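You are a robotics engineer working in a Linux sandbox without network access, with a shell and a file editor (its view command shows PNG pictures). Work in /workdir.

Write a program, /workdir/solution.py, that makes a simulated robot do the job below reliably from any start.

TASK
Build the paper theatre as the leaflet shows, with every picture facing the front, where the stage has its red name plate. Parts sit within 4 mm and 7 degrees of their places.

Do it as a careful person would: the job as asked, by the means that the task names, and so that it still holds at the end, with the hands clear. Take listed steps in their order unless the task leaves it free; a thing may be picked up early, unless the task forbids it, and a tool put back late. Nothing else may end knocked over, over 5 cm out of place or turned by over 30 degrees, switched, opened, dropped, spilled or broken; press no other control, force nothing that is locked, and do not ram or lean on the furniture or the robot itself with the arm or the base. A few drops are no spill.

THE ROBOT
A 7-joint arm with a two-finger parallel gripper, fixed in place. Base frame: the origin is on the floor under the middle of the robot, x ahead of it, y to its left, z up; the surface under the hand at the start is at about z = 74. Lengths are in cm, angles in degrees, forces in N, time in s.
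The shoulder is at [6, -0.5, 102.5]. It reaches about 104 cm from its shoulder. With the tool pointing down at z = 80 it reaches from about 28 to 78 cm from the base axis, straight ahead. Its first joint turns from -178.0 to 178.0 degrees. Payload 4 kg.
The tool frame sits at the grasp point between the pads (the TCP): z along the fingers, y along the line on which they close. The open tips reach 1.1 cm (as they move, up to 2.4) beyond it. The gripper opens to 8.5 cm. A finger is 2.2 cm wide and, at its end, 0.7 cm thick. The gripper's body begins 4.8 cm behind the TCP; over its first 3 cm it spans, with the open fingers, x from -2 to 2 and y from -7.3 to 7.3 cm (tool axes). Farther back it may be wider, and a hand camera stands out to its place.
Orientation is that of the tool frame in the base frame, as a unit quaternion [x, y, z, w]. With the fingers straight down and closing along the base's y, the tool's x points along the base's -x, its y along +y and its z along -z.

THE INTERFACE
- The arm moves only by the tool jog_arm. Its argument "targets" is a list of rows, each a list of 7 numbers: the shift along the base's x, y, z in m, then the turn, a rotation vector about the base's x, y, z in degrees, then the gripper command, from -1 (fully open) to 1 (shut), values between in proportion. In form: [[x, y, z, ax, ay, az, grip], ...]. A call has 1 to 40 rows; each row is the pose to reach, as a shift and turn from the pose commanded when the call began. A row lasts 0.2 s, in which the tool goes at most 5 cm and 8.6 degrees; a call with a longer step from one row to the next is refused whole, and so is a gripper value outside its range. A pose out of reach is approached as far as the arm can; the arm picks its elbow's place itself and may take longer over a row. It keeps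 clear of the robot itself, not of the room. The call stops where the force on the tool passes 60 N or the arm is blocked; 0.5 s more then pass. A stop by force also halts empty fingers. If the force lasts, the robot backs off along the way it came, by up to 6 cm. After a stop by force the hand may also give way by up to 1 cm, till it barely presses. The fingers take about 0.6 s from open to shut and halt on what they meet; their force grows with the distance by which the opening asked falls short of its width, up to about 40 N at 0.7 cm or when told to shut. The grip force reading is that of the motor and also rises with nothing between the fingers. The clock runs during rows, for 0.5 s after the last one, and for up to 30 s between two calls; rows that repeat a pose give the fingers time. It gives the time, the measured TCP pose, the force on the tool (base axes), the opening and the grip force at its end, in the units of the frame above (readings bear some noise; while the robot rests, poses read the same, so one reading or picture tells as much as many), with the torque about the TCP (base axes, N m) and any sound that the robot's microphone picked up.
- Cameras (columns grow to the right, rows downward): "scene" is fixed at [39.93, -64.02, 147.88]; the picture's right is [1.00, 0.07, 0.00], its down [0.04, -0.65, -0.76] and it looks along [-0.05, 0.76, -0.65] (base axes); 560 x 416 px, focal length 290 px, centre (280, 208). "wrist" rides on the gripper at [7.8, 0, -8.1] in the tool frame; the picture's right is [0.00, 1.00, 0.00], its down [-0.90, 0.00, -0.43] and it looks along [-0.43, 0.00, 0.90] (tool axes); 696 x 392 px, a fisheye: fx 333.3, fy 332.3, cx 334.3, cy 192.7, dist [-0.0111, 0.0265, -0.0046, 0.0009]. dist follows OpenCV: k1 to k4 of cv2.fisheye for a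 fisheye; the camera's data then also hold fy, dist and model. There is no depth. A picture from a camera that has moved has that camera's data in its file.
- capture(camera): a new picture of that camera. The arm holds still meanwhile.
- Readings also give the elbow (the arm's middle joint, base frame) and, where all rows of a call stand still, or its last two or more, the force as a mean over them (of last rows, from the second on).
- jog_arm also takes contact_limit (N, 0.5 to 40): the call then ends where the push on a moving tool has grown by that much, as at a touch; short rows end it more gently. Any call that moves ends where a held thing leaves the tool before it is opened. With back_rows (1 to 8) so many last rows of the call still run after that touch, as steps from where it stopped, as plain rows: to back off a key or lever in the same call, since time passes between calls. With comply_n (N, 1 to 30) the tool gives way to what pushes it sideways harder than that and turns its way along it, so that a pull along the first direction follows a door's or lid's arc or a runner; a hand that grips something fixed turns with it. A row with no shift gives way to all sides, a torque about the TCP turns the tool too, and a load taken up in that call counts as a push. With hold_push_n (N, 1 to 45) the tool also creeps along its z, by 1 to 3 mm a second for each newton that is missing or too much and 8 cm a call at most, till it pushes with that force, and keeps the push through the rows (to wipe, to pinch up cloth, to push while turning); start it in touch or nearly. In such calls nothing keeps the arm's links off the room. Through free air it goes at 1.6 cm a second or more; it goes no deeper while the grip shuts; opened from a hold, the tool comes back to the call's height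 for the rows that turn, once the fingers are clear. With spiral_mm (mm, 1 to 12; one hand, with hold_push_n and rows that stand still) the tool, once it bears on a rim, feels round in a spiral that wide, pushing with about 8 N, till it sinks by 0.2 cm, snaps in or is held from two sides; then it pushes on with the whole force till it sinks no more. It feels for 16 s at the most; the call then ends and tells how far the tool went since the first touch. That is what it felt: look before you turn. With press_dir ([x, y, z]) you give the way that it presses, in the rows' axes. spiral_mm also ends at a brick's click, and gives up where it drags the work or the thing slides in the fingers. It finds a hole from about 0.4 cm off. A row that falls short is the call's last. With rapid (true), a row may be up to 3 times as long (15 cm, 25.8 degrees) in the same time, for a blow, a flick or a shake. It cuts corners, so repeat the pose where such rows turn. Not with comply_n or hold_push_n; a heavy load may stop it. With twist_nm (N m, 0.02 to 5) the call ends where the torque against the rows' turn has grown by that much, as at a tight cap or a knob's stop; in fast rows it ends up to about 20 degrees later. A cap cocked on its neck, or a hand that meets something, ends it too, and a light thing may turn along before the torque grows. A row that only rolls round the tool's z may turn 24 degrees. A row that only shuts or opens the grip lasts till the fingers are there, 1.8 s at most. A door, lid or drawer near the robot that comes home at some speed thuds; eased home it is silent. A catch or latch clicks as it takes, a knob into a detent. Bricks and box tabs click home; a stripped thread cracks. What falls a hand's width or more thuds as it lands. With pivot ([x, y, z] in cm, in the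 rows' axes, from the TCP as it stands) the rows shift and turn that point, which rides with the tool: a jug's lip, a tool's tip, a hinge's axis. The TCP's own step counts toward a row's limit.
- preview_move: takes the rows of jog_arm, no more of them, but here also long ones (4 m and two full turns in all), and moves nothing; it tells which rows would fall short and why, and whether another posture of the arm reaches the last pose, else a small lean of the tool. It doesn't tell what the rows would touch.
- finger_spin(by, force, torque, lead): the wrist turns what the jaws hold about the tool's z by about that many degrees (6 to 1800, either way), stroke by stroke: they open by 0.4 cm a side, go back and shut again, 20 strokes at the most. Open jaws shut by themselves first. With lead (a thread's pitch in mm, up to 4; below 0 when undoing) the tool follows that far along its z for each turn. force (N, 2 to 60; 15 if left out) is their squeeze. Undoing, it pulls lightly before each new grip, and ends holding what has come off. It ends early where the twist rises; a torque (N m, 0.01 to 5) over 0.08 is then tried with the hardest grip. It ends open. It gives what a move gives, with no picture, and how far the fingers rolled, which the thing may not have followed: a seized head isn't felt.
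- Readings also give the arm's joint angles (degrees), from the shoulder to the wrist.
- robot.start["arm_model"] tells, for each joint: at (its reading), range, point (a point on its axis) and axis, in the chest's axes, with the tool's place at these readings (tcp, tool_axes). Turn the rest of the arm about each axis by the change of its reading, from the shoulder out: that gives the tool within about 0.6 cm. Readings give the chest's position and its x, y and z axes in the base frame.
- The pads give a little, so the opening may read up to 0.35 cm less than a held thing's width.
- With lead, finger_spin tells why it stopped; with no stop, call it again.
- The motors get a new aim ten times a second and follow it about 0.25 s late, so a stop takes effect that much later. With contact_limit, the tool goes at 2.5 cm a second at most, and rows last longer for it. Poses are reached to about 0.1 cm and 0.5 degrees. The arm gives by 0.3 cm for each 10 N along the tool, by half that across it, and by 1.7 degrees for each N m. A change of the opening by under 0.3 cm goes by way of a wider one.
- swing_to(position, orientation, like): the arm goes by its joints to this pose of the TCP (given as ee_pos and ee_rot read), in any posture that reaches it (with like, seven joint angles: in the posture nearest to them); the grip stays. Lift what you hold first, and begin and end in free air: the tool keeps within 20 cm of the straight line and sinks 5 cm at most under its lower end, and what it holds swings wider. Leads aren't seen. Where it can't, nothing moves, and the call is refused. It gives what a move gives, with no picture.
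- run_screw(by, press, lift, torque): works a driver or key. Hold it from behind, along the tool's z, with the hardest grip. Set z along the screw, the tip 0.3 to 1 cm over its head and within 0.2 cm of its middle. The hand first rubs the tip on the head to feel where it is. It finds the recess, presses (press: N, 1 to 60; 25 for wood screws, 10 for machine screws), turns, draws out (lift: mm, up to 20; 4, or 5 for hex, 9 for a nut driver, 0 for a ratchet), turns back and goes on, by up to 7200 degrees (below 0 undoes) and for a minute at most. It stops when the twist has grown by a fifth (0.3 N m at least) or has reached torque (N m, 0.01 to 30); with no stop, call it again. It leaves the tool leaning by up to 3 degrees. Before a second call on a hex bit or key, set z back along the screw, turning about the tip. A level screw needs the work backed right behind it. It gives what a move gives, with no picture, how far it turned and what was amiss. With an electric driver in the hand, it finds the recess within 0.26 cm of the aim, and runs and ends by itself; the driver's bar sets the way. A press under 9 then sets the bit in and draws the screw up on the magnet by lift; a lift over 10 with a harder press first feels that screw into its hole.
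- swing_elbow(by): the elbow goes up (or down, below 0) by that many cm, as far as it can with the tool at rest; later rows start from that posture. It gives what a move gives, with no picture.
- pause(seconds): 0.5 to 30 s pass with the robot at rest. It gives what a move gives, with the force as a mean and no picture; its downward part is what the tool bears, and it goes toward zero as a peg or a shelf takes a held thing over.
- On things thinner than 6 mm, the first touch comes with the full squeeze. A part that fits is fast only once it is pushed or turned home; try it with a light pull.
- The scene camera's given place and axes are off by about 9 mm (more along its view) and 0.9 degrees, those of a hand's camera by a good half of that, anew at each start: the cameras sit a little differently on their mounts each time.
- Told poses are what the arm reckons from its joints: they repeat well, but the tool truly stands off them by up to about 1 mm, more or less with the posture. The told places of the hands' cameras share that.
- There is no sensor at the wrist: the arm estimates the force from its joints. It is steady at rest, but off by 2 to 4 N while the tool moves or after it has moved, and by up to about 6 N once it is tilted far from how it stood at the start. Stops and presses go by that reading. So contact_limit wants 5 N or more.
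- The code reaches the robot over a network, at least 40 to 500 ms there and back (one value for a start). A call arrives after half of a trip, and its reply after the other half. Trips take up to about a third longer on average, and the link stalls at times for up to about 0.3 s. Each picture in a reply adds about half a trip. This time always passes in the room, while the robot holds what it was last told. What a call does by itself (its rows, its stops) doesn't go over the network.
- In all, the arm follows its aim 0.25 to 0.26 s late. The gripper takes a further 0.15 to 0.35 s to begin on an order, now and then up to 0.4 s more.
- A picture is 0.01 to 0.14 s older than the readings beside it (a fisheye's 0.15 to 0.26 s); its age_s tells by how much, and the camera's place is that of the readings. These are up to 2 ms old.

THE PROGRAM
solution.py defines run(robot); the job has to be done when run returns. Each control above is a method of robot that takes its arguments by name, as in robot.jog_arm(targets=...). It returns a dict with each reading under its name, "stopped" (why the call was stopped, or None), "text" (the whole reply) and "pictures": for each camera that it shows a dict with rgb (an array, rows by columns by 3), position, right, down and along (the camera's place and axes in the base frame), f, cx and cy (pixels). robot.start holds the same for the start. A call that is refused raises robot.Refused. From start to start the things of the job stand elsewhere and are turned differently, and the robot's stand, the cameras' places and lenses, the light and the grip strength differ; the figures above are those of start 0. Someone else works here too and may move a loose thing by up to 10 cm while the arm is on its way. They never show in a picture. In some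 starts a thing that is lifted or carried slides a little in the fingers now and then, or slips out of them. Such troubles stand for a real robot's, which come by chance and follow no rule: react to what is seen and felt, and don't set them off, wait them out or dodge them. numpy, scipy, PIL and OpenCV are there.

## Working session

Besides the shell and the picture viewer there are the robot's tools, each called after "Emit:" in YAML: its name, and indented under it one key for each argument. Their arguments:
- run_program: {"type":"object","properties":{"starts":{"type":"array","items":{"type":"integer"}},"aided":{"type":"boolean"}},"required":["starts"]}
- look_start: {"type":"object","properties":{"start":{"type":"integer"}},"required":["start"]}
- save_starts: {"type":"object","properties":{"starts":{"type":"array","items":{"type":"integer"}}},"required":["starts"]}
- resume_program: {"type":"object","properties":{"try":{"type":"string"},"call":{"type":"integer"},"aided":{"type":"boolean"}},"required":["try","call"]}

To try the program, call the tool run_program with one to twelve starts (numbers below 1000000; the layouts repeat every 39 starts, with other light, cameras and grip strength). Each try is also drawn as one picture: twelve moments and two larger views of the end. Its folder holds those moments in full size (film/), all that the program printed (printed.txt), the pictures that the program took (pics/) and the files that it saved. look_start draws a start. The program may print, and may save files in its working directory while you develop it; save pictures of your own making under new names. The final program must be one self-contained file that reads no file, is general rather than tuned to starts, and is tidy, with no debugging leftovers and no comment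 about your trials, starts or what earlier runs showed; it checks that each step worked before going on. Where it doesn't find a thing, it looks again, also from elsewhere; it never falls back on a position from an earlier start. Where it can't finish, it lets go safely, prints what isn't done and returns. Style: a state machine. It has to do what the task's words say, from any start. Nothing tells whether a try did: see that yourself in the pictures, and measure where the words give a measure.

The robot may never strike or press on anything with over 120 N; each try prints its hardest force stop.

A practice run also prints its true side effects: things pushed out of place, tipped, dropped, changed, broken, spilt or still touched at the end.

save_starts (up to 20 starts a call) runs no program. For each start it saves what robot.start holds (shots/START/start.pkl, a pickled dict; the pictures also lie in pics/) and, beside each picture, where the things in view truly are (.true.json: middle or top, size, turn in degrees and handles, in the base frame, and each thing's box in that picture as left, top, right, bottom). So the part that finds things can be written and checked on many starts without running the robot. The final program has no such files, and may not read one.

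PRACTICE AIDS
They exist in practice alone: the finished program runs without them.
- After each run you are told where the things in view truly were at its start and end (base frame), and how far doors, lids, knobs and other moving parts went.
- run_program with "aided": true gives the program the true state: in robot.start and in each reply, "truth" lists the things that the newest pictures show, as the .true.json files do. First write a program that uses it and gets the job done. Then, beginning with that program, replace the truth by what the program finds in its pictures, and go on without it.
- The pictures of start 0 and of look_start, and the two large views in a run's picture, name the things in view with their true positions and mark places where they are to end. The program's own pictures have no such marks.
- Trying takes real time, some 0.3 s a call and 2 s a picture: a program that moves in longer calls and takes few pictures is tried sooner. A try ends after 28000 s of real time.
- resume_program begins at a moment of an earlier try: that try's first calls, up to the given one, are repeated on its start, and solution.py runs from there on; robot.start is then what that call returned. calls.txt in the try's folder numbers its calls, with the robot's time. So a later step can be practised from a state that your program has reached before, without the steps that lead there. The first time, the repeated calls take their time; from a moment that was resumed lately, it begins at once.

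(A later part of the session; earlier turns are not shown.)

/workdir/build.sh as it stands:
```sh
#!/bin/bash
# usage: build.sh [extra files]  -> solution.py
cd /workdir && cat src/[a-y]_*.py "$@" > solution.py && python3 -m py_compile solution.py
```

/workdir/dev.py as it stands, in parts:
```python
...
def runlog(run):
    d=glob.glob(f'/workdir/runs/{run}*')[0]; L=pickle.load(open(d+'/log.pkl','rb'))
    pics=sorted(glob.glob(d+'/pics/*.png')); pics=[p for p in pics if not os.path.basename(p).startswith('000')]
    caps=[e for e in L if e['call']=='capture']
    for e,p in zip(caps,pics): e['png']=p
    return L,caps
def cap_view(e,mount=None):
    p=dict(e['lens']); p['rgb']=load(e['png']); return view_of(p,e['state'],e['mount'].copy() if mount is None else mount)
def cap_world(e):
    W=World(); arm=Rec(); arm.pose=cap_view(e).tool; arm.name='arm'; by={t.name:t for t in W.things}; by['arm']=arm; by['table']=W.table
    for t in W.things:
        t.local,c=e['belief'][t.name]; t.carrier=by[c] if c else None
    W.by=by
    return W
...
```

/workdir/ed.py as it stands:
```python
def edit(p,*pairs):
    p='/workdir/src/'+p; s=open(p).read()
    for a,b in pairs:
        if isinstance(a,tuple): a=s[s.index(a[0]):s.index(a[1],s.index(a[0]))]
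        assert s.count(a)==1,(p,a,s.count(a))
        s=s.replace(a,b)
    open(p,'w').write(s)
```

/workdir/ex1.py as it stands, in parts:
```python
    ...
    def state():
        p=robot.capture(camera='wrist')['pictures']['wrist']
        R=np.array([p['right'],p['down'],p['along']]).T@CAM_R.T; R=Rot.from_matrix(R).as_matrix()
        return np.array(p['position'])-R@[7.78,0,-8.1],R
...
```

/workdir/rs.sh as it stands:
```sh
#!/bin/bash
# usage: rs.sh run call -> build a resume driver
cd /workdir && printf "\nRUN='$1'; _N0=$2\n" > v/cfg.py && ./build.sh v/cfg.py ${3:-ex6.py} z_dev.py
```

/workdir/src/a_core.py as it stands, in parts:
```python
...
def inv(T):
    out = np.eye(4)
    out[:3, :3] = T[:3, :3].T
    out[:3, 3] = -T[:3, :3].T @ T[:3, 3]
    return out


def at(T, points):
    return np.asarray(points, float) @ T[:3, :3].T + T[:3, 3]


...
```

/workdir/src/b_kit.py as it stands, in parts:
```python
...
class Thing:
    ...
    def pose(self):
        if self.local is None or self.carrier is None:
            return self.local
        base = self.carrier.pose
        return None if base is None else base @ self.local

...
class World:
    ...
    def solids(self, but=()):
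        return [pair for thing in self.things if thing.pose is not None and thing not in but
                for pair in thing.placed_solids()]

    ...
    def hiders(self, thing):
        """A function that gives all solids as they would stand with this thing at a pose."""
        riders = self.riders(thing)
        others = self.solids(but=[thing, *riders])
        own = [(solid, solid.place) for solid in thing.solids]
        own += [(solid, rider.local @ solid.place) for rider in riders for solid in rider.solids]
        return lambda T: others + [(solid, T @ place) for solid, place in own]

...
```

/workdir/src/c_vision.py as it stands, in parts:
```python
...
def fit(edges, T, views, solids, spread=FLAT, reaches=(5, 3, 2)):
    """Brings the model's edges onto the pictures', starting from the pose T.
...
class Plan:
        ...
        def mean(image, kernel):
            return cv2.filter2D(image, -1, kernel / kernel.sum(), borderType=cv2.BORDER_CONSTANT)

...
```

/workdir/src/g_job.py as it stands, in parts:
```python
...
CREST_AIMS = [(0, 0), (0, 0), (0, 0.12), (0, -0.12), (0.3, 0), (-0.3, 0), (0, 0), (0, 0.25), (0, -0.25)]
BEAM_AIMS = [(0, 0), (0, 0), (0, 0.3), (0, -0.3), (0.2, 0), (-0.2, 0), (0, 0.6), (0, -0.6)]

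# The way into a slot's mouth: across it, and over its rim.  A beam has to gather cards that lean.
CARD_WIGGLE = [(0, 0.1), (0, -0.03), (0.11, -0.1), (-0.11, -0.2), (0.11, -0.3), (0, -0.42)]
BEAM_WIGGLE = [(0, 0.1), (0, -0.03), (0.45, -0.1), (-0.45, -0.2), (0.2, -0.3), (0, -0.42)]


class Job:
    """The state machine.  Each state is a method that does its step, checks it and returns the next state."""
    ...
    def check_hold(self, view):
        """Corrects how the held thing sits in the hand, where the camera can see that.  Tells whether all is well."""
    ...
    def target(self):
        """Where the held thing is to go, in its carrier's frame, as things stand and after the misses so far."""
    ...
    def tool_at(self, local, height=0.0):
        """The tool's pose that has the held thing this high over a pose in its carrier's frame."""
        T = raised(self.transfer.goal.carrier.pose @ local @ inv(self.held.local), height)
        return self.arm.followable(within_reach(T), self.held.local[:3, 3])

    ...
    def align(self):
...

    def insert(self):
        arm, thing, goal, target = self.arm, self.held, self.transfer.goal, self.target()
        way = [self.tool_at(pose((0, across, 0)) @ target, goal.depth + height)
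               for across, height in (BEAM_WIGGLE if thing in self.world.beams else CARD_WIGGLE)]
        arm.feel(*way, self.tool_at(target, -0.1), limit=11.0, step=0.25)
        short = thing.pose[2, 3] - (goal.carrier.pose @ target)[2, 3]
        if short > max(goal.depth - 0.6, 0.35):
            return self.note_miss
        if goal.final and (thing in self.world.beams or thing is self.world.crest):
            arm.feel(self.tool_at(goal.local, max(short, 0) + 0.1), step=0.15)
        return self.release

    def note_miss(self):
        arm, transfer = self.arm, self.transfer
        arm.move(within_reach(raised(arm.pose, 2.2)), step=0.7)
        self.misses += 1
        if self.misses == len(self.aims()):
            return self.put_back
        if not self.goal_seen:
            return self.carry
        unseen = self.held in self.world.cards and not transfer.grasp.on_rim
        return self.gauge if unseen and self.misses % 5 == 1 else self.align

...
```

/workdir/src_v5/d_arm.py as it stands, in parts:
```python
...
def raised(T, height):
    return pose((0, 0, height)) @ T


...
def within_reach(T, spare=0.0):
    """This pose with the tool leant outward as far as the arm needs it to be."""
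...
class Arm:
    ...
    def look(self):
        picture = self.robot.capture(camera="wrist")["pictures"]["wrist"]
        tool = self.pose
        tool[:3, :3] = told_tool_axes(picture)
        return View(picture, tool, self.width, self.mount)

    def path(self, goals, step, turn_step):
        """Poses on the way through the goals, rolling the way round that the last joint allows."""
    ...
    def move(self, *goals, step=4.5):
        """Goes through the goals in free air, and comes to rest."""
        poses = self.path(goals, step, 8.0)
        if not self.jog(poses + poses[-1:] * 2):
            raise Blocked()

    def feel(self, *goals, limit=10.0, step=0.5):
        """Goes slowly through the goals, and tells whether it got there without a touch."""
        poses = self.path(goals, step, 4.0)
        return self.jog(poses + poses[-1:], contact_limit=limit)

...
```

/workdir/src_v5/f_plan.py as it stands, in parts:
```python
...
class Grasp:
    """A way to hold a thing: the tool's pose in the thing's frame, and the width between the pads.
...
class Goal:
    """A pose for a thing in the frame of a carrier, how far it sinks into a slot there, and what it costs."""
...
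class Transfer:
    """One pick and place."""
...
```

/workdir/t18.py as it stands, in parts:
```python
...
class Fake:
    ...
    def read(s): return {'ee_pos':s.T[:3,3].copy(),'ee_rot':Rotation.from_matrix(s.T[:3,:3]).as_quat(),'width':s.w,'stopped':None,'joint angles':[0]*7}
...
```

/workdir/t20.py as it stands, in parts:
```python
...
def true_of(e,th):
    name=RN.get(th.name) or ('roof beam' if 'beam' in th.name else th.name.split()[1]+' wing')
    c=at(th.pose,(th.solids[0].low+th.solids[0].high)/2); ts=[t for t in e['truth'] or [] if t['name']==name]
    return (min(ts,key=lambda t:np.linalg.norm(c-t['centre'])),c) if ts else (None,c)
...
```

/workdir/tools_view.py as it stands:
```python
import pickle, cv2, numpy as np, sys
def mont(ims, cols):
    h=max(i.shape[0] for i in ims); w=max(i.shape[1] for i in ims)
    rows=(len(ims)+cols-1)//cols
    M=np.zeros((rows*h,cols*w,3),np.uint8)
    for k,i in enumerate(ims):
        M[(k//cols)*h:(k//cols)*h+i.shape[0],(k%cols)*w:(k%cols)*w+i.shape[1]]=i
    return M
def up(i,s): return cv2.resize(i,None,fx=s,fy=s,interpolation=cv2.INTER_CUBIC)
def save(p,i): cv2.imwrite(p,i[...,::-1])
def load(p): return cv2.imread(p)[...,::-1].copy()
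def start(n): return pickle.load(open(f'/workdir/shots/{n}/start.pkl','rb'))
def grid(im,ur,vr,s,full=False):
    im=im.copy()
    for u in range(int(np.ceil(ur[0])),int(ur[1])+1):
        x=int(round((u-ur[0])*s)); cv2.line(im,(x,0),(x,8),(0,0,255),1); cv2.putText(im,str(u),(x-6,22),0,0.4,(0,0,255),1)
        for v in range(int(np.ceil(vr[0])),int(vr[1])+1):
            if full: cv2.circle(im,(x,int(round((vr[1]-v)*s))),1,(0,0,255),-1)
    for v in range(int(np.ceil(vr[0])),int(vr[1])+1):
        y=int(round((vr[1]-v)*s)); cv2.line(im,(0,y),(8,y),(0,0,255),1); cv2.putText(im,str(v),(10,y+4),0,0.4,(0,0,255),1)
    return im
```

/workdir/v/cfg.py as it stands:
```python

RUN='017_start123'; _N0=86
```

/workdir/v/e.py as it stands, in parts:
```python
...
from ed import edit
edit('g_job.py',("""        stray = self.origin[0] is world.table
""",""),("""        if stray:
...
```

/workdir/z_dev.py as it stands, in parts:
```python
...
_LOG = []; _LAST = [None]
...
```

```bash
cd /workdir && cat > ex8.py <<'E'

import pickle
def restore(robot, run, n):
    L = pickle.load(open(f'/workdir/runs/{run}/log.pkl', 'rb'))
    e = [e for e in L if e['call'] == 'capture' and e['n'] <= n + 1][-1]
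    job = Job(robot); by = {t.name: t for t in job.world.things}; by['arm'] = job.arm; by['table'] = job.world.table
    for t in job.world.things:
        t.local, c = e['belief'][t.name]; t.carrier = by[c] if c else None
    job.arm.mount[:] = e['mount']; job.calibrated = True; job.by = by
    job.arm.grip = [x for x in L if x['call'] == 'jog_arm' and x['n'] <= n][-1]['kw']['targets'][-1][6]
    tr = e.get('tr')
    if tr:
        g = Grasp(tr['tool'], tr['width'], 0, on_rim=tr['rim']); g.entry = tr['entry']
        job.transfer = Transfer(by[e['thing']], g, Goal(by[tr['carrier']], tr['goal'], tr['depth'], final=tr['final']), tr['openings'], 0)
        if job.transfer.thing.carrier is job.arm:
            job.held = job.transfer.thing; job.origin = (None, None, job.arm.pose); job.arm.least_width = 0.45 * tr['width']
    return job, e
def leans(job):
    job.arm.look(); T = _LOG[-1]['truth']; S = inv(job.world.stage.pose); side = np.sign(job.transfer.goal.local[0, 3]); out = ''
    for nm, y in (('stage arch', -4.4), ('column wing', 1.4), ('tree wing', 4.2), ('garden backdrop', 7.0)):
        ps = [at(S, t['centre']) for t in T if t['name'] == nm]; ps = [p for p in ps if p[0] * side > -2]
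        out += ' %.1f' % ((ps[0][1] - y) * 2.1) if ps else ' --'
    b = max((t for t in T if t['name'] == 'roof beam'), key=lambda t: t['centre'][2])
    return out + ' t%d' % b['tilt']
def zig(amp, depths): return [(0, 0.1), (0, -0.03)] + [(amp * (-1) ** i, -d) for i, d in enumerate(depths)] + [(0, -depths[-1] - 0.05)]
VARIANTS = dict(A=BEAM_WIGGLE, C=[(0, 0.1)], B=zig(0.45, [0.1, 0.2, 0.3, 0.38, 0.46, 0.54, 0.6]), E=zig(0.3, [0.1, 0.2, 0.3, 0.38, 0.46, 0.54, 0.6]))
def run(robot):
    job, e = restore(robot, RUN, _N0); arm = job.arm; thing = job.held; goal = job.transfer.goal
    for v in 'CCBBBAABBEE':
        job.align(); before = leans(job); target = job.target()
        way = [job.tool_at(pose((0, a, 0)) @ target, goal.depth + h) for a, h in VARIANTS[v]]
        arm.feel(*way, job.tool_at(target, -0.1), limit=11.0, step=0.25)
        short = thing.pose[2, 3] - (goal.carrier.pose @ target)[2, 3]
        print(v, before, '> %.2f' % short, arm.reading['ft_force'][2], (arm.reading['stopped'] or '')[11:17], leans(job))
        arm.move(within_reach(raised(arm.pose, 2.2)), step=0.7)
E
./rs.sh 029_start164 356 ex8.py; grep -n NAMES dev.py | head -3
```

```text
32:NAMES={'fountain figure':'fountain','armchair figure':'armchair','flower urn figure':'flower urn','dancer figure':'dancer','footlight strip':'footlights','garden backdrop':'backdrop','stage arch':'arch','roof crest':'crest'}
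38:        if t['name'] in NAMES:
39:            c=W.card[NAMES[t['name']]]
```

Emit:
resume_program:
  try: "029_start164"
  call: 356
  aided: true

```text
start 164: the program ran to its end; ended at 677 s after 99 calls; force stops 0; side effects: pt beam is still touched; picture: runs/030_start164/film.png
truly, at the start (base frame, cm): theatre stage middle [67.5, 3.4, 75.3], turned -90.0 degrees; fountain figure middle [56.0, 34.3, 78.2], turned -93.0 degrees; armchair figure middle [56.4, 40.7, 78.0], turned -93.0 degrees; dancer figure middle [62.4, 40.4, 78.7], turned -93.0 degrees; footlight strip middle [68.2, 36.8, 76.7], turned -93.0 degrees; garden backdrop middle [76.1, -21.0, 81.2], turned -90.0 degrees; tree wing middle [62.6, -15.9, 81.0], turned -90.0 degrees; tree wing middle [62.6, -26.1, 81.0], turned -90.0 degrees; column wing middle [55.8, -15.3, 81.0], turned -90.0 degrees; column wing middle [55.8, -26.7, 81.0], turned -90.0 degrees; stage arch middle [69.2, -21.0, 81.2], turned -90.0 degrees; roof beam middle [55.1, 11.1, 75.1], turned 12.0 degrees; roof beam middle [80.1, 34.5, 75.1], turned 175.0 degrees; roof crest middle [74.4, 32.3, 77.2], turned -93.0 degrees; figure board middle [64.5, 32.8, 74.9], turned -93.0 degrees
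truly, at the end (base frame, cm): theatre stage middle [67.5, 3.4, 75.3], turned -89.0 degrees; fountain figure middle [71.7, 3.5, 78.7], turned -89.0 degrees; armchair figure middle [68.9, 6.0, 78.4], turned -89.0 degrees; flower urn figure middle [68.9, 0.8, 78.4], turned -89.0 degrees; dancer figure middle [65.9, 3.4, 79.2], turned -89.0 degrees; footlight strip middle [60.3, 3.4, 77.1], turned -89.0 degrees; garden backdrop middle [74.5, 3.5, 81.6], turned -89.0 degrees; tree wing middle [71.7, 10.2, 81.4], turned -89.0 degrees; tree wing middle [71.8, -3.2, 81.4], turned -90.0 degrees; column wing middle [68.9, 10.7, 81.4], turned -89.0 degrees; column wing middle [69.0, -3.8, 81.4], turned -89.0 degrees; stage arch middle [63.1, 3.4, 81.6], turned -89.0 degrees; roof beam middle [55.1, 11.1, 75.1], turned 12.0 degrees; roof beam middle [68.8, -4.7, 89.9], turned -89.0 degrees; roof crest middle [74.4, 32.3, 77.2], turned -93.0 degrees; scenery board middle [65.9, -21.0, 74.9], turned -90.0 degrees
C  0.1 0.2 0.2 0.1 t0 > -0.02 0.9   0.1 0.2 0.2 0.1 t0
C  0.1 0.2 0.2 0.1 t0 > -0.04 3.2   0.1 0.2 0.2 0.1 t0
B  0.1 0.2 0.2 0.1 t0 > -0.00 1.0   0.1 0.2 0.2 0.1 t0
B  0.1 0.1 0.2 0.1 t0 > -0.03 2.4   0.1 0.1 0.2 0.3 t0
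B  0.1 0.1 0.2 0.1 t0 > -0.09 0.8   0.1 0.1 0.2 0.1 t0
A  0.1 0.2 0.2 0.1 t0 > -0.03 2.0   0.1 0.2 0.2 0.1 t0
A  0.1 0.2 0.2 0.1 t0 > 0.95 0.6 row 15  0.1 -0.2 0.2 0.1 t1
B  0.1 -0.3 0.1 0.1 t0 > 0.02 0.9   0.1 0.1 0.1 0.1 t0
B  0.1 0.2 0.2 0.1 t0 > -0.02 1.5   0.1 0.2 0.2 0.1 t0
E  0.1 0.2 0.2 0.1 t0 > 0.00 2.1   0.1 0.2 0.2 0.1 t0
E  0.1 0.2 0.2 0.1 t0 > -0.00 0.4   0.1 0.2 0.2 0.1 t0
clock 676.8 cpu 9 calls 99
```

```bash
cd /workdir && python - <<'E'
s=open('ex8.py').read()
i=s.index('def zig')
s=s[:i]+'''def zig(amp, depths, first=0.03): return [(0, 0.1), (0, -first)] + [(amp * (-1) ** i, -d) for i, d in enumerate(depths)] + [(0, -depths[-1] - 0.05)]
VARIANTS = dict(C=[(0, 0.1)], B=zig(0.45, [0.1, 0.2, 0.3, 0.38, 0.46, 0.54, 0.6]), F=zig(0.4, [0.32, 0.4, 0.48, 0.56, 0.64], 0.25))
def run(robot):
    job, e = restore(robot, RUN, _N0); arm = job.arm; thing = job.held; goal = job.transfer.goal
    for pre, off in ((0.5, 0), (-0.5, 0), (0.5, -0.15), (-0.5, 0.15), (0, 0.25), (0, -0.25), (0, 0.38), (0, -0.38)):
      for v in 'CBF':
        job.align(); target = job.target()
        arm.feel(*[job.tool_at(pose((0, a, 0)) @ target, goal.depth + h) for a, h in VARIANTS['B']], job.tool_at(target, 0), limit=11.0, step=0.25)
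        ok = thing.pose[2, 3] - (goal.carrier.pose @ target)[2, 3] < 0.3
        if ok: arm.feel(job.tool_at(pose((0, pre, 0)) @ target, 0.1), job.tool_at(pose((0, pre, 0)) @ target, 1.2), step=0.25)
        arm.move(within_reach(raised(arm.pose, 1.0)), step=0.7)
        job.align(); before = leans(job); target = pose((0, off, 0)) @ job.target()
        way = [job.tool_at(pose((0, a, 0)) @ target, goal.depth + h) for a, h in VARIANTS[v]]
        arm.feel(job.tool_at(target, goal.depth + 0.35))
        arm.feel(*way, job.tool_at(target, -0.1), limit=11.0, step=0.25)
        short = thing.pose[2, 3] - (goal.carrier.pose @ target)[2, 3]
        print(v, '' if ok else 'X', off, before, '> %.2f' % short, *([(arm.reading['stopped'] or '')[15:17], leans(job)] if short > 0.2 else []))
        arm.move(within_reach(raised(arm.pose, 2.2)), step=0.7)
'''
open('ex8.py','w').write(s)
E
./rs.sh 029_start164 356 ex8.py
```

```text
(no output)
```

Emit:
resume_program:
  try: "029_start164"
  call: 356
  aided: true

```text
start 164: the program ran to its end; ended at 1136 s after 419 calls; force stops 0; side effects: pt beam is still touched; picture: runs/031_start164/film.png
truly, at the start (base frame, cm): theatre stage middle [67.5, 3.4, 75.3], turned -90.0 degrees; fountain figure middle [56.0, 34.3, 78.2], turned -93.0 degrees; armchair figure middle [56.4, 40.7, 78.0], turned -93.0 degrees; dancer figure middle [62.4, 40.4, 78.7], turned -93.0 degrees; footlight strip middle [68.2, 36.8, 76.7], turned -93.0 degrees; garden backdrop middle [76.1, -21.0, 81.2], turned -90.0 degrees; tree wing middle [62.6, -15.9, 81.0], turned -90.0 degrees; tree wing middle [62.6, -26.1, 81.0], turned -90.0 degrees; column wing middle [55.8, -15.3, 81.0], turned -90.0 degrees; column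 wing middle [55.8, -26.7, 81.0], turned -90.0 degrees; stage arch middle [69.2, -21.0, 81.2], turned -90.0 degrees; roof beam middle [55.1, 11.1, 75.1], turned 12.0 degrees; roof beam middle [80.1, 34.5, 75.1], turned 175.0 degrees; roof crest middle [74.4, 32.3, 77.2], turned -93.0 degrees; figure board middle [64.5, 32.8, 74.9], turned -93.0 degrees
truly, at the end (base frame, cm): theatre stage middle [67.4, 3.4, 75.3], turned -90.0 degrees; fountain figure middle [71.6, 3.4, 78.7], turned -90.0 degrees; armchair figure middle [68.8, 5.9, 78.4], turned -90.0 degrees; flower urn figure middle [68.8, 0.8, 78.4], turned -90.0 degrees; dancer figure middle [65.8, 3.4, 79.2], turned -90.0 degrees; footlight strip middle [60.2, 3.4, 77.1], turned -90.0 degrees; garden backdrop middle [74.2, 3.3, 81.6], turned -90.0 degrees; tree wing middle [71.6, 10.1, 81.4], turned -90.0 degrees; tree wing middle [71.5, -3.3, 81.4], turned -91.0 degrees; column wing middle [68.8, 10.6, 81.4], turned -90.0 degrees; column wing middle [68.6, -3.9, 81.4], turned -90.0 degrees; stage arch middle [62.9, 3.4, 81.6], turned -90.0 degrees; roof beam middle [55.1, 11.1, 75.1], turned 12.0 degrees; roof beam middle [68.1, -4.9, 89.6], turned -90.0 degrees; roof crest middle [74.4, 32.3, 77.2], turned -93.0 degrees; scenery board middle [65.9, -21.0, 74.9], turned -90.0 degrees
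C  0  0.5 0.6 0.6 0.7 t0 > 0.87 8:  0.7 0.6 0.6 0.7 t0
B  0  0.7 0.5 0.5 0.7 t0 > -0.04
F  0  0.8 0.6 0.6 0.6 t0 > 0.87 26  0.8 0.2 0.2 0.1 t1
C  0  -0.3 -0.2 -0.2 -0.3 t1 > 1.01 7:  -0.3 -0.2 -0.2 -0.1 t0
B X 0  -0.4 0.5 -0.3 -0.4 t1 > 0.62   0.3 0.3 -0.1 0.3 t4
F  0  -0.3 -0.2 -0.2 -0.3 t0 > 1.01 26  -0.3 -0.2 0.4 0.2 t0
C  -0.15  0.7 0.6 0.6 0.7 t0 > 1.03 6:  0.5 0.6 0.4 0.7 t0
B  -0.15  0.7 0.6 0.6 0.7 t1 > 0.03
F  -0.15  0.5 0.6 0.6 0.7 t0 > 1.01 22  0.7 0.1 0.1 0.7 t0
C  0.15  -0.3 -0.3 -0.2 -0.3 t0 > 1.01 7:  -0.3 -0.3 -0.2 -0.3 t0
B X 0.15  0.5 0.1 0.1 0.1 t1 > 0.06
F  0.15  -0.3 -0.3 -0.2 -0.3 t1 > 0.99 27  0.3 -0.1 -0.0 0.1 t0
C  0.25  0.1 0.1 0.2 0.1 t1 > 0.08
B  0.25  0.1 0.2 0.2 0.1 t1 > 0.58 34  -0.3 0.4 0.4 0.4 t5
F X 0.25  0.1 0.2 0.2 0.1 t4 > 0.37   0.5 0.6 0.6 0.5 t3
C X -0.25  0.1 0.1 0.2 0.7 t1 > 0.31   0.1 0.1 0.2 0.9 t5
B  -0.25  -0.1 -0.0 -0.2 -0.1 t0 > 0.18
F  -0.25  -0.2 -0.1 -0.1 -0.2 t0 > 0.11
C  0.38  -0.3 -0.1 -0.1 -0.3 t1 > 1.14 7:  -0.3 -0.1 -0.1 -0.3 t0
B  0.38  -0.3 -0.1 -0.3 -0.3 t0 > 1.11 30  0.1 0.3 0.3 0.1 t0
F  0.38  -0.3 -0.1 -0.1 -0.3 t0 > 1.14 24  0.2 0.1 0.1 0.2 t0
C  -0.38  -0.2 -0.1 -0.1 -0.2 t0 > 0.10
B  -0.38  -0.4 -0.3 -0.2 -0.4 t0 > 0.06
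F  -0.38  -0.2 -0.1 -0.1 -0.2 t0 > 0.12
clock 1136.1 cpu 22 calls 419
```

```bash
cd /workdir && export OMP_NUM_THREADS=1 OPENBLAS_NUM_THREADS=1; cat dev.py | sed -n 1,120p | grep -n "def " ; cat > t44.py <<'E'
# card leans seen at the looks before a beam goes in, against the truth
from t20 import *
import time
rows=[]
for pat in sys.argv[1:]:
  for d in sorted(glob.glob('/workdir/runs/'+pat)):
    run=os.path.basename(d); L,C=runlog(run)
    for k,e in enumerate(L[:-1]):
        if e['call']!='capture' or 'beam' not in e['thing'] or not e['tr']['final']: continue
        if not (L[k+1]['tag']=='insert' or run[:3]=='031' and e['tag']=='' and L[k-1]['call']=='capture'): continue
        W=cap_world(e); v=cap_view(e); side=np.sign(e['tr']['goal'][0,3]); row=''
        st=[t for t in e['truth'] if t['name']=='theatre stage'][0]; S=W.stage.pose.copy(); S[:2,3]=st['centre'][:2]
        for nm in ('arch',('left' if side<0 else 'right')+' column',('left' if side<0 else 'right')+' tree','backdrop'):
            cd=W.by[nm]; cd.local=cd.seat; tt,cc=true_of(e,cd)
            fits=[fit(cd.edges,cd.pose@pose(turn=(l,0,0)),[v],W.hiders(cd),(0.1,0.02,0.05,0.7,0.1,0.3),(4,3,2)) for l in (2.2,0,-2.2)]
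            b=max(fits,key=lambda f:f.match)
            top=at(inv(W.stage.pose)@b.pose,(0,0,12.4))[1]-cd.seat[1,3]
            tr=(at(inv(S),tt['centre'])[1]-cd.seat[1,3])*2.1 if tt else np.nan
            row+=' | %5.2f t%d %5.2f %s'%(tr,tt['tilt'] if tt else -1,top,'/'.join('%02d'%(100*f.match) for f in fits))
        print(run[-3:],e['n'],row)
E
timeout 500 python t44.py '031_*' '029_*' | head -70
```

```text
5:def view_of(p,state,mount):
7:def draw(view,items,s=2):
16:def truth_of(n):
21:def dataset(n,run='011'):
30:def beam_truth(t):
34:def true_world(n):
49:def describe(tr):
53:def plan_image(W,title='',S=5.0,extra=()):
67:def runlog(run):
73:def cap_view(e,mount=None):
75:def cap_world(e):
81:def label(im,t):
164 370  |  0.42 t2  0.45 18/47/84 |  0.47 t2  0.45 37/47/82 |  0.49 t2  0.44 28/26/91 |  0.63 t2 -0.48 00/00/00
164 388  |  0.63 t2  0.45 41/44/81 |  0.48 t2  0.46 37/43/84 |  0.49 t2  0.46 30/30/97 |  0.63 t2 -0.48 00/00/00
164 405  |  0.63 t2  0.48 36/42/81 |  0.47 t2  0.48 38/44/81 |  0.48 t2  0.49 29/21/97 |  0.42 t2 -0.48 00/00/00
164 423  | -0.42 t2 -0.50 81/49/16 | -0.39 t2 -0.47 84/81/32 | -0.38 t2 -0.46 81/19/33 | -0.42 t2 -0.48 00/00/00
164 440  | -0.42 t2 -0.40 81/81/25 |  0.47 t2  0.40 39/41/81 | -0.36 t2 -0.44 86/26/28 | -0.42 t2 -0.48 00/00/00
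164 458  | -0.42 t2 -0.49 79/51/23 | -0.37 t2 -0.43 76/28/37 | -0.36 t2 -0.45 79/26/26 | -0.42 t2 -0.48 90/00/00
164 476  |  0.63 t2  0.45 24/50/83 |  0.46 t2  0.47 45/44/86 |  0.47 t2  0.46 28/17/91 |  0.63 t2 -0.43 08/00/00
164 494  |  0.63 t2  0.45 24/58/84 |  0.47 t2  0.46 33/37/86 |  0.48 t2  0.45 35/14/87 |  0.63 t2 -0.50 09/00/00
164 511  |  0.42 t2  0.42 23/69/86 |  0.48 t2  0.49 37/29/84 |  0.49 t2  0.45 35/23/81 |  0.63 t2 -0.54 13/00/00
164 529  | -0.42 t2 -0.50 80/49/24 | -0.36 t2 -0.43 84/31/29 | -0.35 t2 -0.44 81/23/13 | -0.42 t2 -0.47 91/00/00
164 546  |  0.42 t2  0.37 38/66/83 |  0.04 t1  0.01 46/81/39 |  0.06 t1 -0.03 21/79/22 |  0.00 t0 -0.48 00/00/00
164 563  | -0.42 t2 -0.50 84/60/18 | -0.38 t2 -0.46 76/33/34 | -0.37 t2 -0.46 86/25/33 | -0.42 t2 -0.48 00/00/00
164 581  |  0.00 t0  0.00 53/81/35 |  0.05 t1 -0.00 47/85/36 |  0.06 t1  0.01 23/89/24 |  0.00 t0 -0.48 00/00/00
164 598  |  0.00 t0  0.00 55/85/40 |  0.04 t1 -0.01 47/86/32 |  0.06 t1 -0.01 09/90/27 |  0.00 t0 -0.48 00/00/00
164 615  |  0.00 t0 -0.02 60/86/42 |  0.04 t1  0.00 48/85/34 |  0.06 t1 -0.01 33/87/17 |  0.00 t0 -0.48 00/00/00
164 632  |  0.00 t0  0.01 59/83/39 |  0.06 t1  0.04 41/90/65 |  0.07 t1  0.03 45/68/25 |  0.63 t2 -0.51 10/00/00
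164 650  | -0.21 t1 -0.32 85/84/26 | -0.17 t2 -0.24 66/89/33 | -0.36 t2 -0.49 50/35/29 | -0.21 t1 -0.46 94/00/00
164 667  | -0.42 t1 -0.32 85/84/27 | -0.30 t2 -0.26 62/80/38 | -0.29 t2 -0.52 51/33/29 | -0.42 t2 -0.52 94/00/00
164 684  | -0.42 t1 -0.33 83/83/26 | -0.29 t1 -0.20 66/86/35 | -0.28 t2 -0.45 56/34/22 | -0.42 t2 -0.57 90/00/00
164 702  | -0.42 t2 -0.38 85/85/29 | -0.29 t2 -0.49 74/33/29 | -0.49 t2 -0.33 40/33/17 | -0.42 t2 -0.47 90/00/00
164 720  | -0.42 t2 -0.37 85/85/27 | -0.29 t2 -0.25 52/89/33 | -0.28 t2 -0.49 48/30/24 | -0.42 t2 -0.56 92/00/00
164 738  | -0.42 t2 -0.38 84/86/29 | -0.30 t2 -0.22 73/79/35 | -0.29 t2 -0.05 19/31/24 | -0.42 t2 -0.52 94/00/00
164 755  | -0.42 t2 -0.38 85/84/18 | -0.29 t2 -0.26 71/75/33 | -0.29 t2 -0.51 60/27/16 | -0.42 t2 -0.41 90/00/00
164 772  | -0.42 t1 -0.27 83/85/28 | -0.27 t1 -0.16 75/81/34 | -0.27 t1 -0.40 53/37/27 | -0.42 t1 -0.46 90/00/00
158 295  | -0.04 t0 -0.00 25/59/42 | -0.02 t1 -0.50 63/61/52 | -0.12 t1 -0.48 00/00/00 | -0.16 t0 -0.01 23/85/54
158 357  | -0.04 t0  0.00 28/67/41 | -0.19 t1 -0.46 49/00/00 | -0.03 t1 -0.48 00/00/00 | -0.16 t0 -0.48 00/00/00
163 353  |  0.00 t0 -0.02 28/86/33 | -0.04 t1 -0.01 26/90/15 | -0.07 t1 -0.48 00/00/00 |  0.01 t0 -0.03 00/99/71
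163 376  |  0.00 t0 -0.10 79/78/41 | -0.41 t2 -0.31 71/76/12 |  0.05 t1  0.01 26/95/00 |  0.01 t0  0.38 00/00/22
164 357  |  0.00 t0  0.03 59/84/35 |  0.05 t1  0.05 46/85/32 |  0.06 t1  0.04 27/92/21 |  0.00 t0 -0.48 00/00/00
164 364  |  0.00 t0 -0.02 56/86/39 |  0.06 t1  0.05 37/80/24 | -0.35 t2 -0.44 76/20/25 |  0.00 t0 -0.50 09/00/00
164 371  |  0.21 t1  0.23 56/62/82 |  0.05 t1  0.04 48/90/31 | -0.14 t1 -0.18 49/54/23 |  0.00 t0 -0.48 07/00/00
164 378  |  0.42 t2  0.41 27/69/83 | -0.15 t1 -0.08 58/77/34 | -0.35 t2 -0.21 28/51/18 |  0.00 t0 -0.48 07/00/00
164 385  |  0.63 t2  0.48 24/65/85 |  0.07 t1  0.04 18/86/30 | -0.34 t2 -0.42 75/31/31 |  0.00 t0 -0.46 06/00/00
164 392  |  0.42 t2  0.30 19/83/83 |  0.05 t1 -0.08 39/65/32 | -0.35 t2 -0.41 75/25/31 |  0.00 t0 -0.54 20/00/00
164 399  |  0.42 t1  0.29 50/61/80 |  0.06 t1  0.49 22/27/33 | -0.35 t2 -0.43 77/22/26 |  0.00 t0  0.02 10/91/00
164 406  |  0.63 t2  0.51 19/53/83 |  0.26 t1 -0.56 38/22/31 | -0.36 t2 -0.40 68/34/26 |  0.00 t0 -0.55 11/00/00
164 447  |  0.63 t2  0.49 35/33/81 |  0.04 t1  0.11 47/88/27 | -0.36 t2 -0.45 93/32/00 |  0.00 t0 -0.48 00/00/00
164 454  |  0.63 t2  0.47 31/56/85 |  0.25 t1  0.23 47/74/88 | -0.15 t1 -0.05 32/86/15 |  0.00 t0 -0.48 00/00/00
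164 477  |  0.00 t0  0.08 85/86/87 |  0.17 t1  0.51 00/00/63 |  0.16 t1  0.10 18/63/32 |  0.00 t0  0.09 24/90/04
165 295  | -0.04 t0  0.00 49/85/46 |  0.11 t1  0.52 71/57/78 |  0.03 t1  0.37 51/59/66 | -0.16 t0 -0.04 87/87/84
165 319  | -0.02 t0 -0.01 74/86/40 | -0.10 t1 -0.01 59/76/38 |  0.04 t1  0.01 24/60/22 | -0.16 t0 -0.47 07/00/00
166 360  |  0.07 t0  0.02 26/82/37 |  0.09 t1 -0.04 67/78/77 |  0.17 t1 -0.40 00/00/00 | -0.02 t0  0.03 25/90/46
166 383  |  0.07 t0 -0.48 00/00/00 |  0.17 t1  0.61 26/50/67 |  0.10 t1 -0.48 00/00/00 | -0.02 t0 -0.00 19/92/45
167 312  | -0.04 t0 -0.03 66/81/45 | -0.05 t1 -0.02 49/75/38 | -0.12 t1 -0.03 35/81/19 |  0.04 t0 -0.48 00/00/00
167 335  | -0.04 t0  0.30 58/56/64 |  0.25 t2 -0.48 00/00/00 | -0.06 t1  0.07 25/85/24 |  0.05 t0  0.02 30/87/34
```

```bash
cd /workdir && cat ed.py && cp -r src src_v6 && python - <<'E'
from ed import edit
edit('g_job.py',
('''BEAM_AIMS = [(0, 0), (0, 0), (0, 0.3), (0, -0.3), (0.2, 0), (-0.2, 0), (0, 0.6), (0, -0.6)]

# The way into a slot's mouth: across it, and over its rim.  A beam has to gather cards that lean.
CARD_WIGGLE = [(0, 0.1), (0, -0.03), (0.11, -0.1), (-0.11, -0.2), (0.11, -0.3), (0, -0.42)]
BEAM_WIGGLE = [(0, 0.1), (0, -0.03), (0.45, -0.1), (-0.45, -0.2), (0.2, -0.3), (0, -0.42)]
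''','''BEAM_AIMS = [(0, 0), (0, 0.22), (0, -0.22), (0, 0.22), (0, -0.22), (0.15, 0.45), (-0.15, -0.45), (0, 0)]

# A card's way into a slot's mouth: across it, and over its rim.
WIGGLE = [(0, 0.1), (0, -0.03), (0.11, -0.1), (-0.11, -0.2), (0.11, -0.3), (0, -0.42)]
'''),
(('    def insert(self):','    def note_miss(self):'),'''    def insert(self):
        arm, thing, goal, target = self.arm, self.held, self.transfer.goal, self.target()
        beam, corners = thing in self.world.beams, thing.solids[0].corners
        way = [self.tool_at(pose((0, across, 0)) @ target, goal.depth + height) for across, height in WIGGLE if not beam]
        arm.feel(*way, self.tool_at(target, -0.1), limit=11.0, step=0.25)
        if beam:
            self.check_hold(arm.look())
        gaps = (at(thing.pose, corners) - at(goal.carrier.pose @ target, corners))[:, 2]
        if gaps.mean() > max(goal.depth - 0.6, 0.35) or beam and gaps.max() > 0.65:
            return self.gather if beam else self.note_miss
        if goal.final and (beam or thing is self.world.crest):
            arm.feel(self.tool_at(goal.local, max(gaps.mean(), 0) + 0.1), step=0.15)
        return self.release

    def gather(self):
        """The beam rests on a card that leans.  It drags the cards' tops toward where it aims next."""
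        (_, now), (_, ahead) = BEAM_AIMS[self.misses], BEAM_AIMS[(self.misses + 1) % len(BEAM_AIMS)]
        way = (ahead + 0.25 * np.sign(ahead) - now) * self.world.stage.pose[:3, 1]
        self.arm.feel(pose(way) @ self.arm.pose, step=0.2)
        return self.note_miss

'''))
s=open('ex8.py').read()
i=s.index('def zig')
s=s[:i]+'''def attempt(job):
    job.misses = 0; state = job.align
    while state not in (job.release, job.put_back): state = state()
    return state == job.release
def run(robot):
    job, e = restore(robot, RUN, _N0); arm = job.arm; thing = job.held; goal = job.transfer.goal; seat = goal.local
    def spot(y, h, tilt=0): return job.tool_at(pose((0, y, 0)) @ seat @ pose(turn=(0, tilt, 0)), h)
    for pre, tilt, other in ((0, 0, 0), (0.5, 0, 0), (-0.5, 0, 0), (0.5, 5, -0.5), (0.5, -5, -0.5), (-0.5, 5, 0.5), (-0.5, -5, 0.5), (0, 5, 0.5), (0, -5, 0.5), (0, 5, -0.5), (0, -5, -0.5), (0, 0, 0)):
        if job.tries['x']:
            arm.feel(spot(pre, 0.1), spot(pre, 1.4), step=0.25)
            if tilt:
                arm.move(spot(pre * 0.9, 1.9, tilt)); arm.feel(spot(pre * 0.9, 1.05, tilt), spot(other, 1.05, tilt), spot(other, 1.9, tilt), step=0.25)
            arm.move(spot(0, 2.4), step=0.7)
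        job.tries['x'] += 1
        before = leans(job); ok = attempt(job)
        print(before, '>', ok, job.misses, leans(job), max(t['centre'][2] for t in _LOG[-1]['truth'] if t['name'] == 'roof beam'))
        if not ok: break
'''
open('ex8.py','w').write(s)
E
./rs.sh 029_start164 356 ex8.py
```

```text
def edit(p,*pairs):
    p='/workdir/src/'+p; s=open(p).read()
    for a,b in pairs:
        if isinstance(a,tuple): a=s[s.index(a[0]):s.index(a[1],s.index(a[0]))]
        assert s.count(a)==1,(p,a,s.count(a))
        s=s.replace(a,b)
    open(p,'w').write(s)
```

Emit:
resume_program:
  try: "029_start164"
  call: 356
  aided: true

```text
start 164: the program crashed; ended at 567 s after 1 calls; force stops 0; side effects: pt beam is still touched; picture: runs/032_start164/film.png
truly, at the start (base frame, cm): theatre stage middle [67.5, 3.4, 75.3], turned -90.0 degrees; fountain figure middle [56.0, 34.3, 78.2], turned -93.0 degrees; armchair figure middle [56.4, 40.7, 78.0], turned -93.0 degrees; dancer figure middle [62.4, 40.4, 78.7], turned -93.0 degrees; footlight strip middle [68.2, 36.8, 76.7], turned -93.0 degrees; garden backdrop middle [76.1, -21.0, 81.2], turned -90.0 degrees; tree wing middle [62.6, -15.9, 81.0], turned -90.0 degrees; tree wing middle [62.6, -26.1, 81.0], turned -90.0 degrees; column wing middle [55.8, -15.3, 81.0], turned -90.0 degrees; column wing middle [55.8, -26.7, 81.0], turned -90.0 degrees; stage arch middle [69.2, -21.0, 81.2], turned -90.0 degrees; roof beam middle [55.1, 11.1, 75.1], turned 12.0 degrees; roof beam middle [80.1, 34.5, 75.1], turned 175.0 degrees; roof crest middle [74.4, 32.3, 77.2], turned -93.0 degrees; figure board middle [64.5, 32.8, 74.9], turned -93.0 degrees
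truly, at the end (base frame, cm): theatre stage middle [67.5, 3.4, 75.3], turned -89.0 degrees; fountain figure middle [71.7, 3.5, 78.7], turned -89.0 degrees; armchair figure middle [68.9, 6.0, 78.4], turned -89.0 degrees; flower urn figure middle [68.9, 0.8, 78.4], turned -89.0 degrees; dancer figure middle [65.9, 3.4, 79.2], turned -89.0 degrees; footlight strip middle [60.3, 3.4, 77.1], turned -89.0 degrees; garden backdrop middle [74.5, 3.5, 81.6], turned -89.0 degrees; tree wing middle [71.7, 10.2, 81.4], turned -89.0 degrees; tree wing middle [71.8, -3.2, 81.4], turned -90.0 degrees; column wing middle [68.9, 10.8, 81.4], turned -89.0 degrees; column wing middle [69.0, -3.8, 81.4], turned -89.0 degrees; stage arch middle [63.1, 3.4, 81.6], turned -89.0 degrees; roof beam middle [55.1, 11.1, 75.1], turned 12.0 degrees; roof beam middle [68.9, -4.7, 89.2], turned -89.0 degrees; roof crest middle [74.4, 32.3, 77.2], turned -93.0 degrees; scenery board middle [65.9, -21.0, 74.9], turned -90.0 degrees
.py", line 2350, in call
    e = dict(n=s.n, call=name, tag=tag, thing=_tname(job), cpu=_time.process_time(), lost=[t.name for t in job.lost])
                                              ~~~~~~^^^^^
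  File "solution.py", line 2338, in _tname
    def _tname(job): return job.transfer.thing.name if job.transfer else ''
                                                       ^^^^^^^^^^^^
AttributeError: 'NoneType' object has no attribute 'transfer'

Traceback (most recent call last):
  File "solution.py", line 2374, in run
    print('clock', _LOG[-1]['state']['clock'], 'cpu %.0f' % _time.process_time(), 'calls', len(_LOG))
                   ~~~~^^^^
IndexError: list index out of range
```

```bash
cd /workdir && sed -i 's/^    job.arm.mount\[:\] = e\[.mount.\]; job.calibrated = True; job.by = by/&; _LAST[:] = [job]/' ex8.py && ./rs.sh 029_start164 356 ex8.py
```

```text
(no output)
```

Emit:
resume_program:
  try: "029_start164"
  call: 356
  aided: true

```text
start 164: the program ran to its end; ended at 815 s after 266 calls; force stops 0; side effects: pt beam is still touched; picture: runs/033_start164/film.png
truly, at the start (base frame, cm): theatre stage middle [67.5, 3.4, 75.3], turned -90.0 degrees; fountain figure middle [56.0, 34.3, 78.2], turned -93.0 degrees; armchair figure middle [56.4, 40.7, 78.0], turned -93.0 degrees; dancer figure middle [62.4, 40.4, 78.7], turned -93.0 degrees; footlight strip middle [68.2, 36.8, 76.7], turned -93.0 degrees; garden backdrop middle [76.1, -21.0, 81.2], turned -90.0 degrees; tree wing middle [62.6, -15.9, 81.0], turned -90.0 degrees; tree wing middle [62.6, -26.1, 81.0], turned -90.0 degrees; column wing middle [55.8, -15.3, 81.0], turned -90.0 degrees; column wing middle [55.8, -26.7, 81.0], turned -90.0 degrees; stage arch middle [69.2, -21.0, 81.2], turned -90.0 degrees; roof beam middle [55.1, 11.1, 75.1], turned 12.0 degrees; roof beam middle [80.1, 34.5, 75.1], turned 175.0 degrees; roof crest middle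 [74.4, 32.3, 77.2], turned -93.0 degrees; figure board middle [64.5, 32.8, 74.9], turned -93.0 degrees
truly, at the end (base frame, cm): theatre stage middle [67.5, 3.4, 75.3], turned -89.0 degrees; fountain figure middle [71.7, 3.5, 78.7], turned -89.0 degrees; armchair figure middle [68.9, 6.0, 78.4], turned -89.0 degrees; flower urn figure middle [68.9, 0.8, 78.4], turned -89.0 degrees; dancer figure middle [65.9, 3.4, 79.2], turned -89.0 degrees; footlight strip middle [60.3, 3.4, 77.1], turned -89.0 degrees; garden backdrop middle [74.4, 3.5, 81.6], turned -89.0 degrees; tree wing middle [71.7, 10.2, 81.4], turned -89.0 degrees; tree wing middle [71.7, -3.2, 81.4], turned -89.0 degrees; column wing middle [68.9, 10.7, 81.4], turned -89.0 degrees; column wing middle [68.9, -3.8, 81.4], turned -89.0 degrees; stage arch middle [63.0, 3.4, 81.6], turned -89.0 degrees; roof beam middle [55.1, 11.1, 75.1], turned 12.0 degrees; roof beam middle [68.6, -4.8, 87.7], turned -89.0 degrees; roof crest middle [74.4, 32.3, 77.2], turned -93.0 degrees; scenery board middle [65.9, -21.0, 74.9], turned -90.0 degrees
 0.2 0.2 0.2 0.2 t0 > True 0  0.1 0.2 0.2 0.1 t0 87.8
<378 miss first bea> 0.7 0.6 0.6 0.5 t0 > True 1  0.1 0.1 0.1 0.3 t1 87.8
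<399 miss first bea>m -0.4 -0.3 -0.3 -0.4 t0 > True 2  0.1 0.1 0.1 0.1 t0 87.7
<431 miss first bea> 0.7 0.1 -0.3 -0.3 t0 > True 1  0.1 -0.1 -0.0 0.1 t1 87.8
<454 miss first bea> 0.1 0.6 0.6 0.1 t1 > True 1  0.3 0.1 0.1 0.1 t1 87.7
 -0.4 -0.3 0.1 0.1 t0 > True 0  0.0 0.1 0.1 0.2 t0 87.7
<491 miss first bea>mmmm 0.6 0.3 -0.3 -0.4 t0 > True 5  0.1 -0.1 -0.1 -0.2 t0 87.7
 -0.2 -0.3 -0.1 0.1 t0 > True 0  -0.1 -0.1 -0.0 -0.1 t0 87.7
<564 miss first bea> 0.5 0.2 -0.0 -0.1 t0 > True 1  0.3 0.1 0.1 0.0 t1 87.8
<587 miss first bea> 0.0 -0.1 -0.3 -0.4 t1 > True 1  -0.1 -0.1 -0.1 -0.1 t1 87.9
 -0.3 -0.1 -0.1 0.1 t1 > True 0  0.1 -0.1 -0.0 0.1 t0 87.7
 0.1 -0.1 -0.0 0.1 t1 > True 0  -0.1 -0.0 -0.0 -0.1 t0 87.7
clock 814.7 cpu 17 calls 266
```

```bash
cd /workdir && ./build.sh z_dev.py
```

```text
(no output)
```

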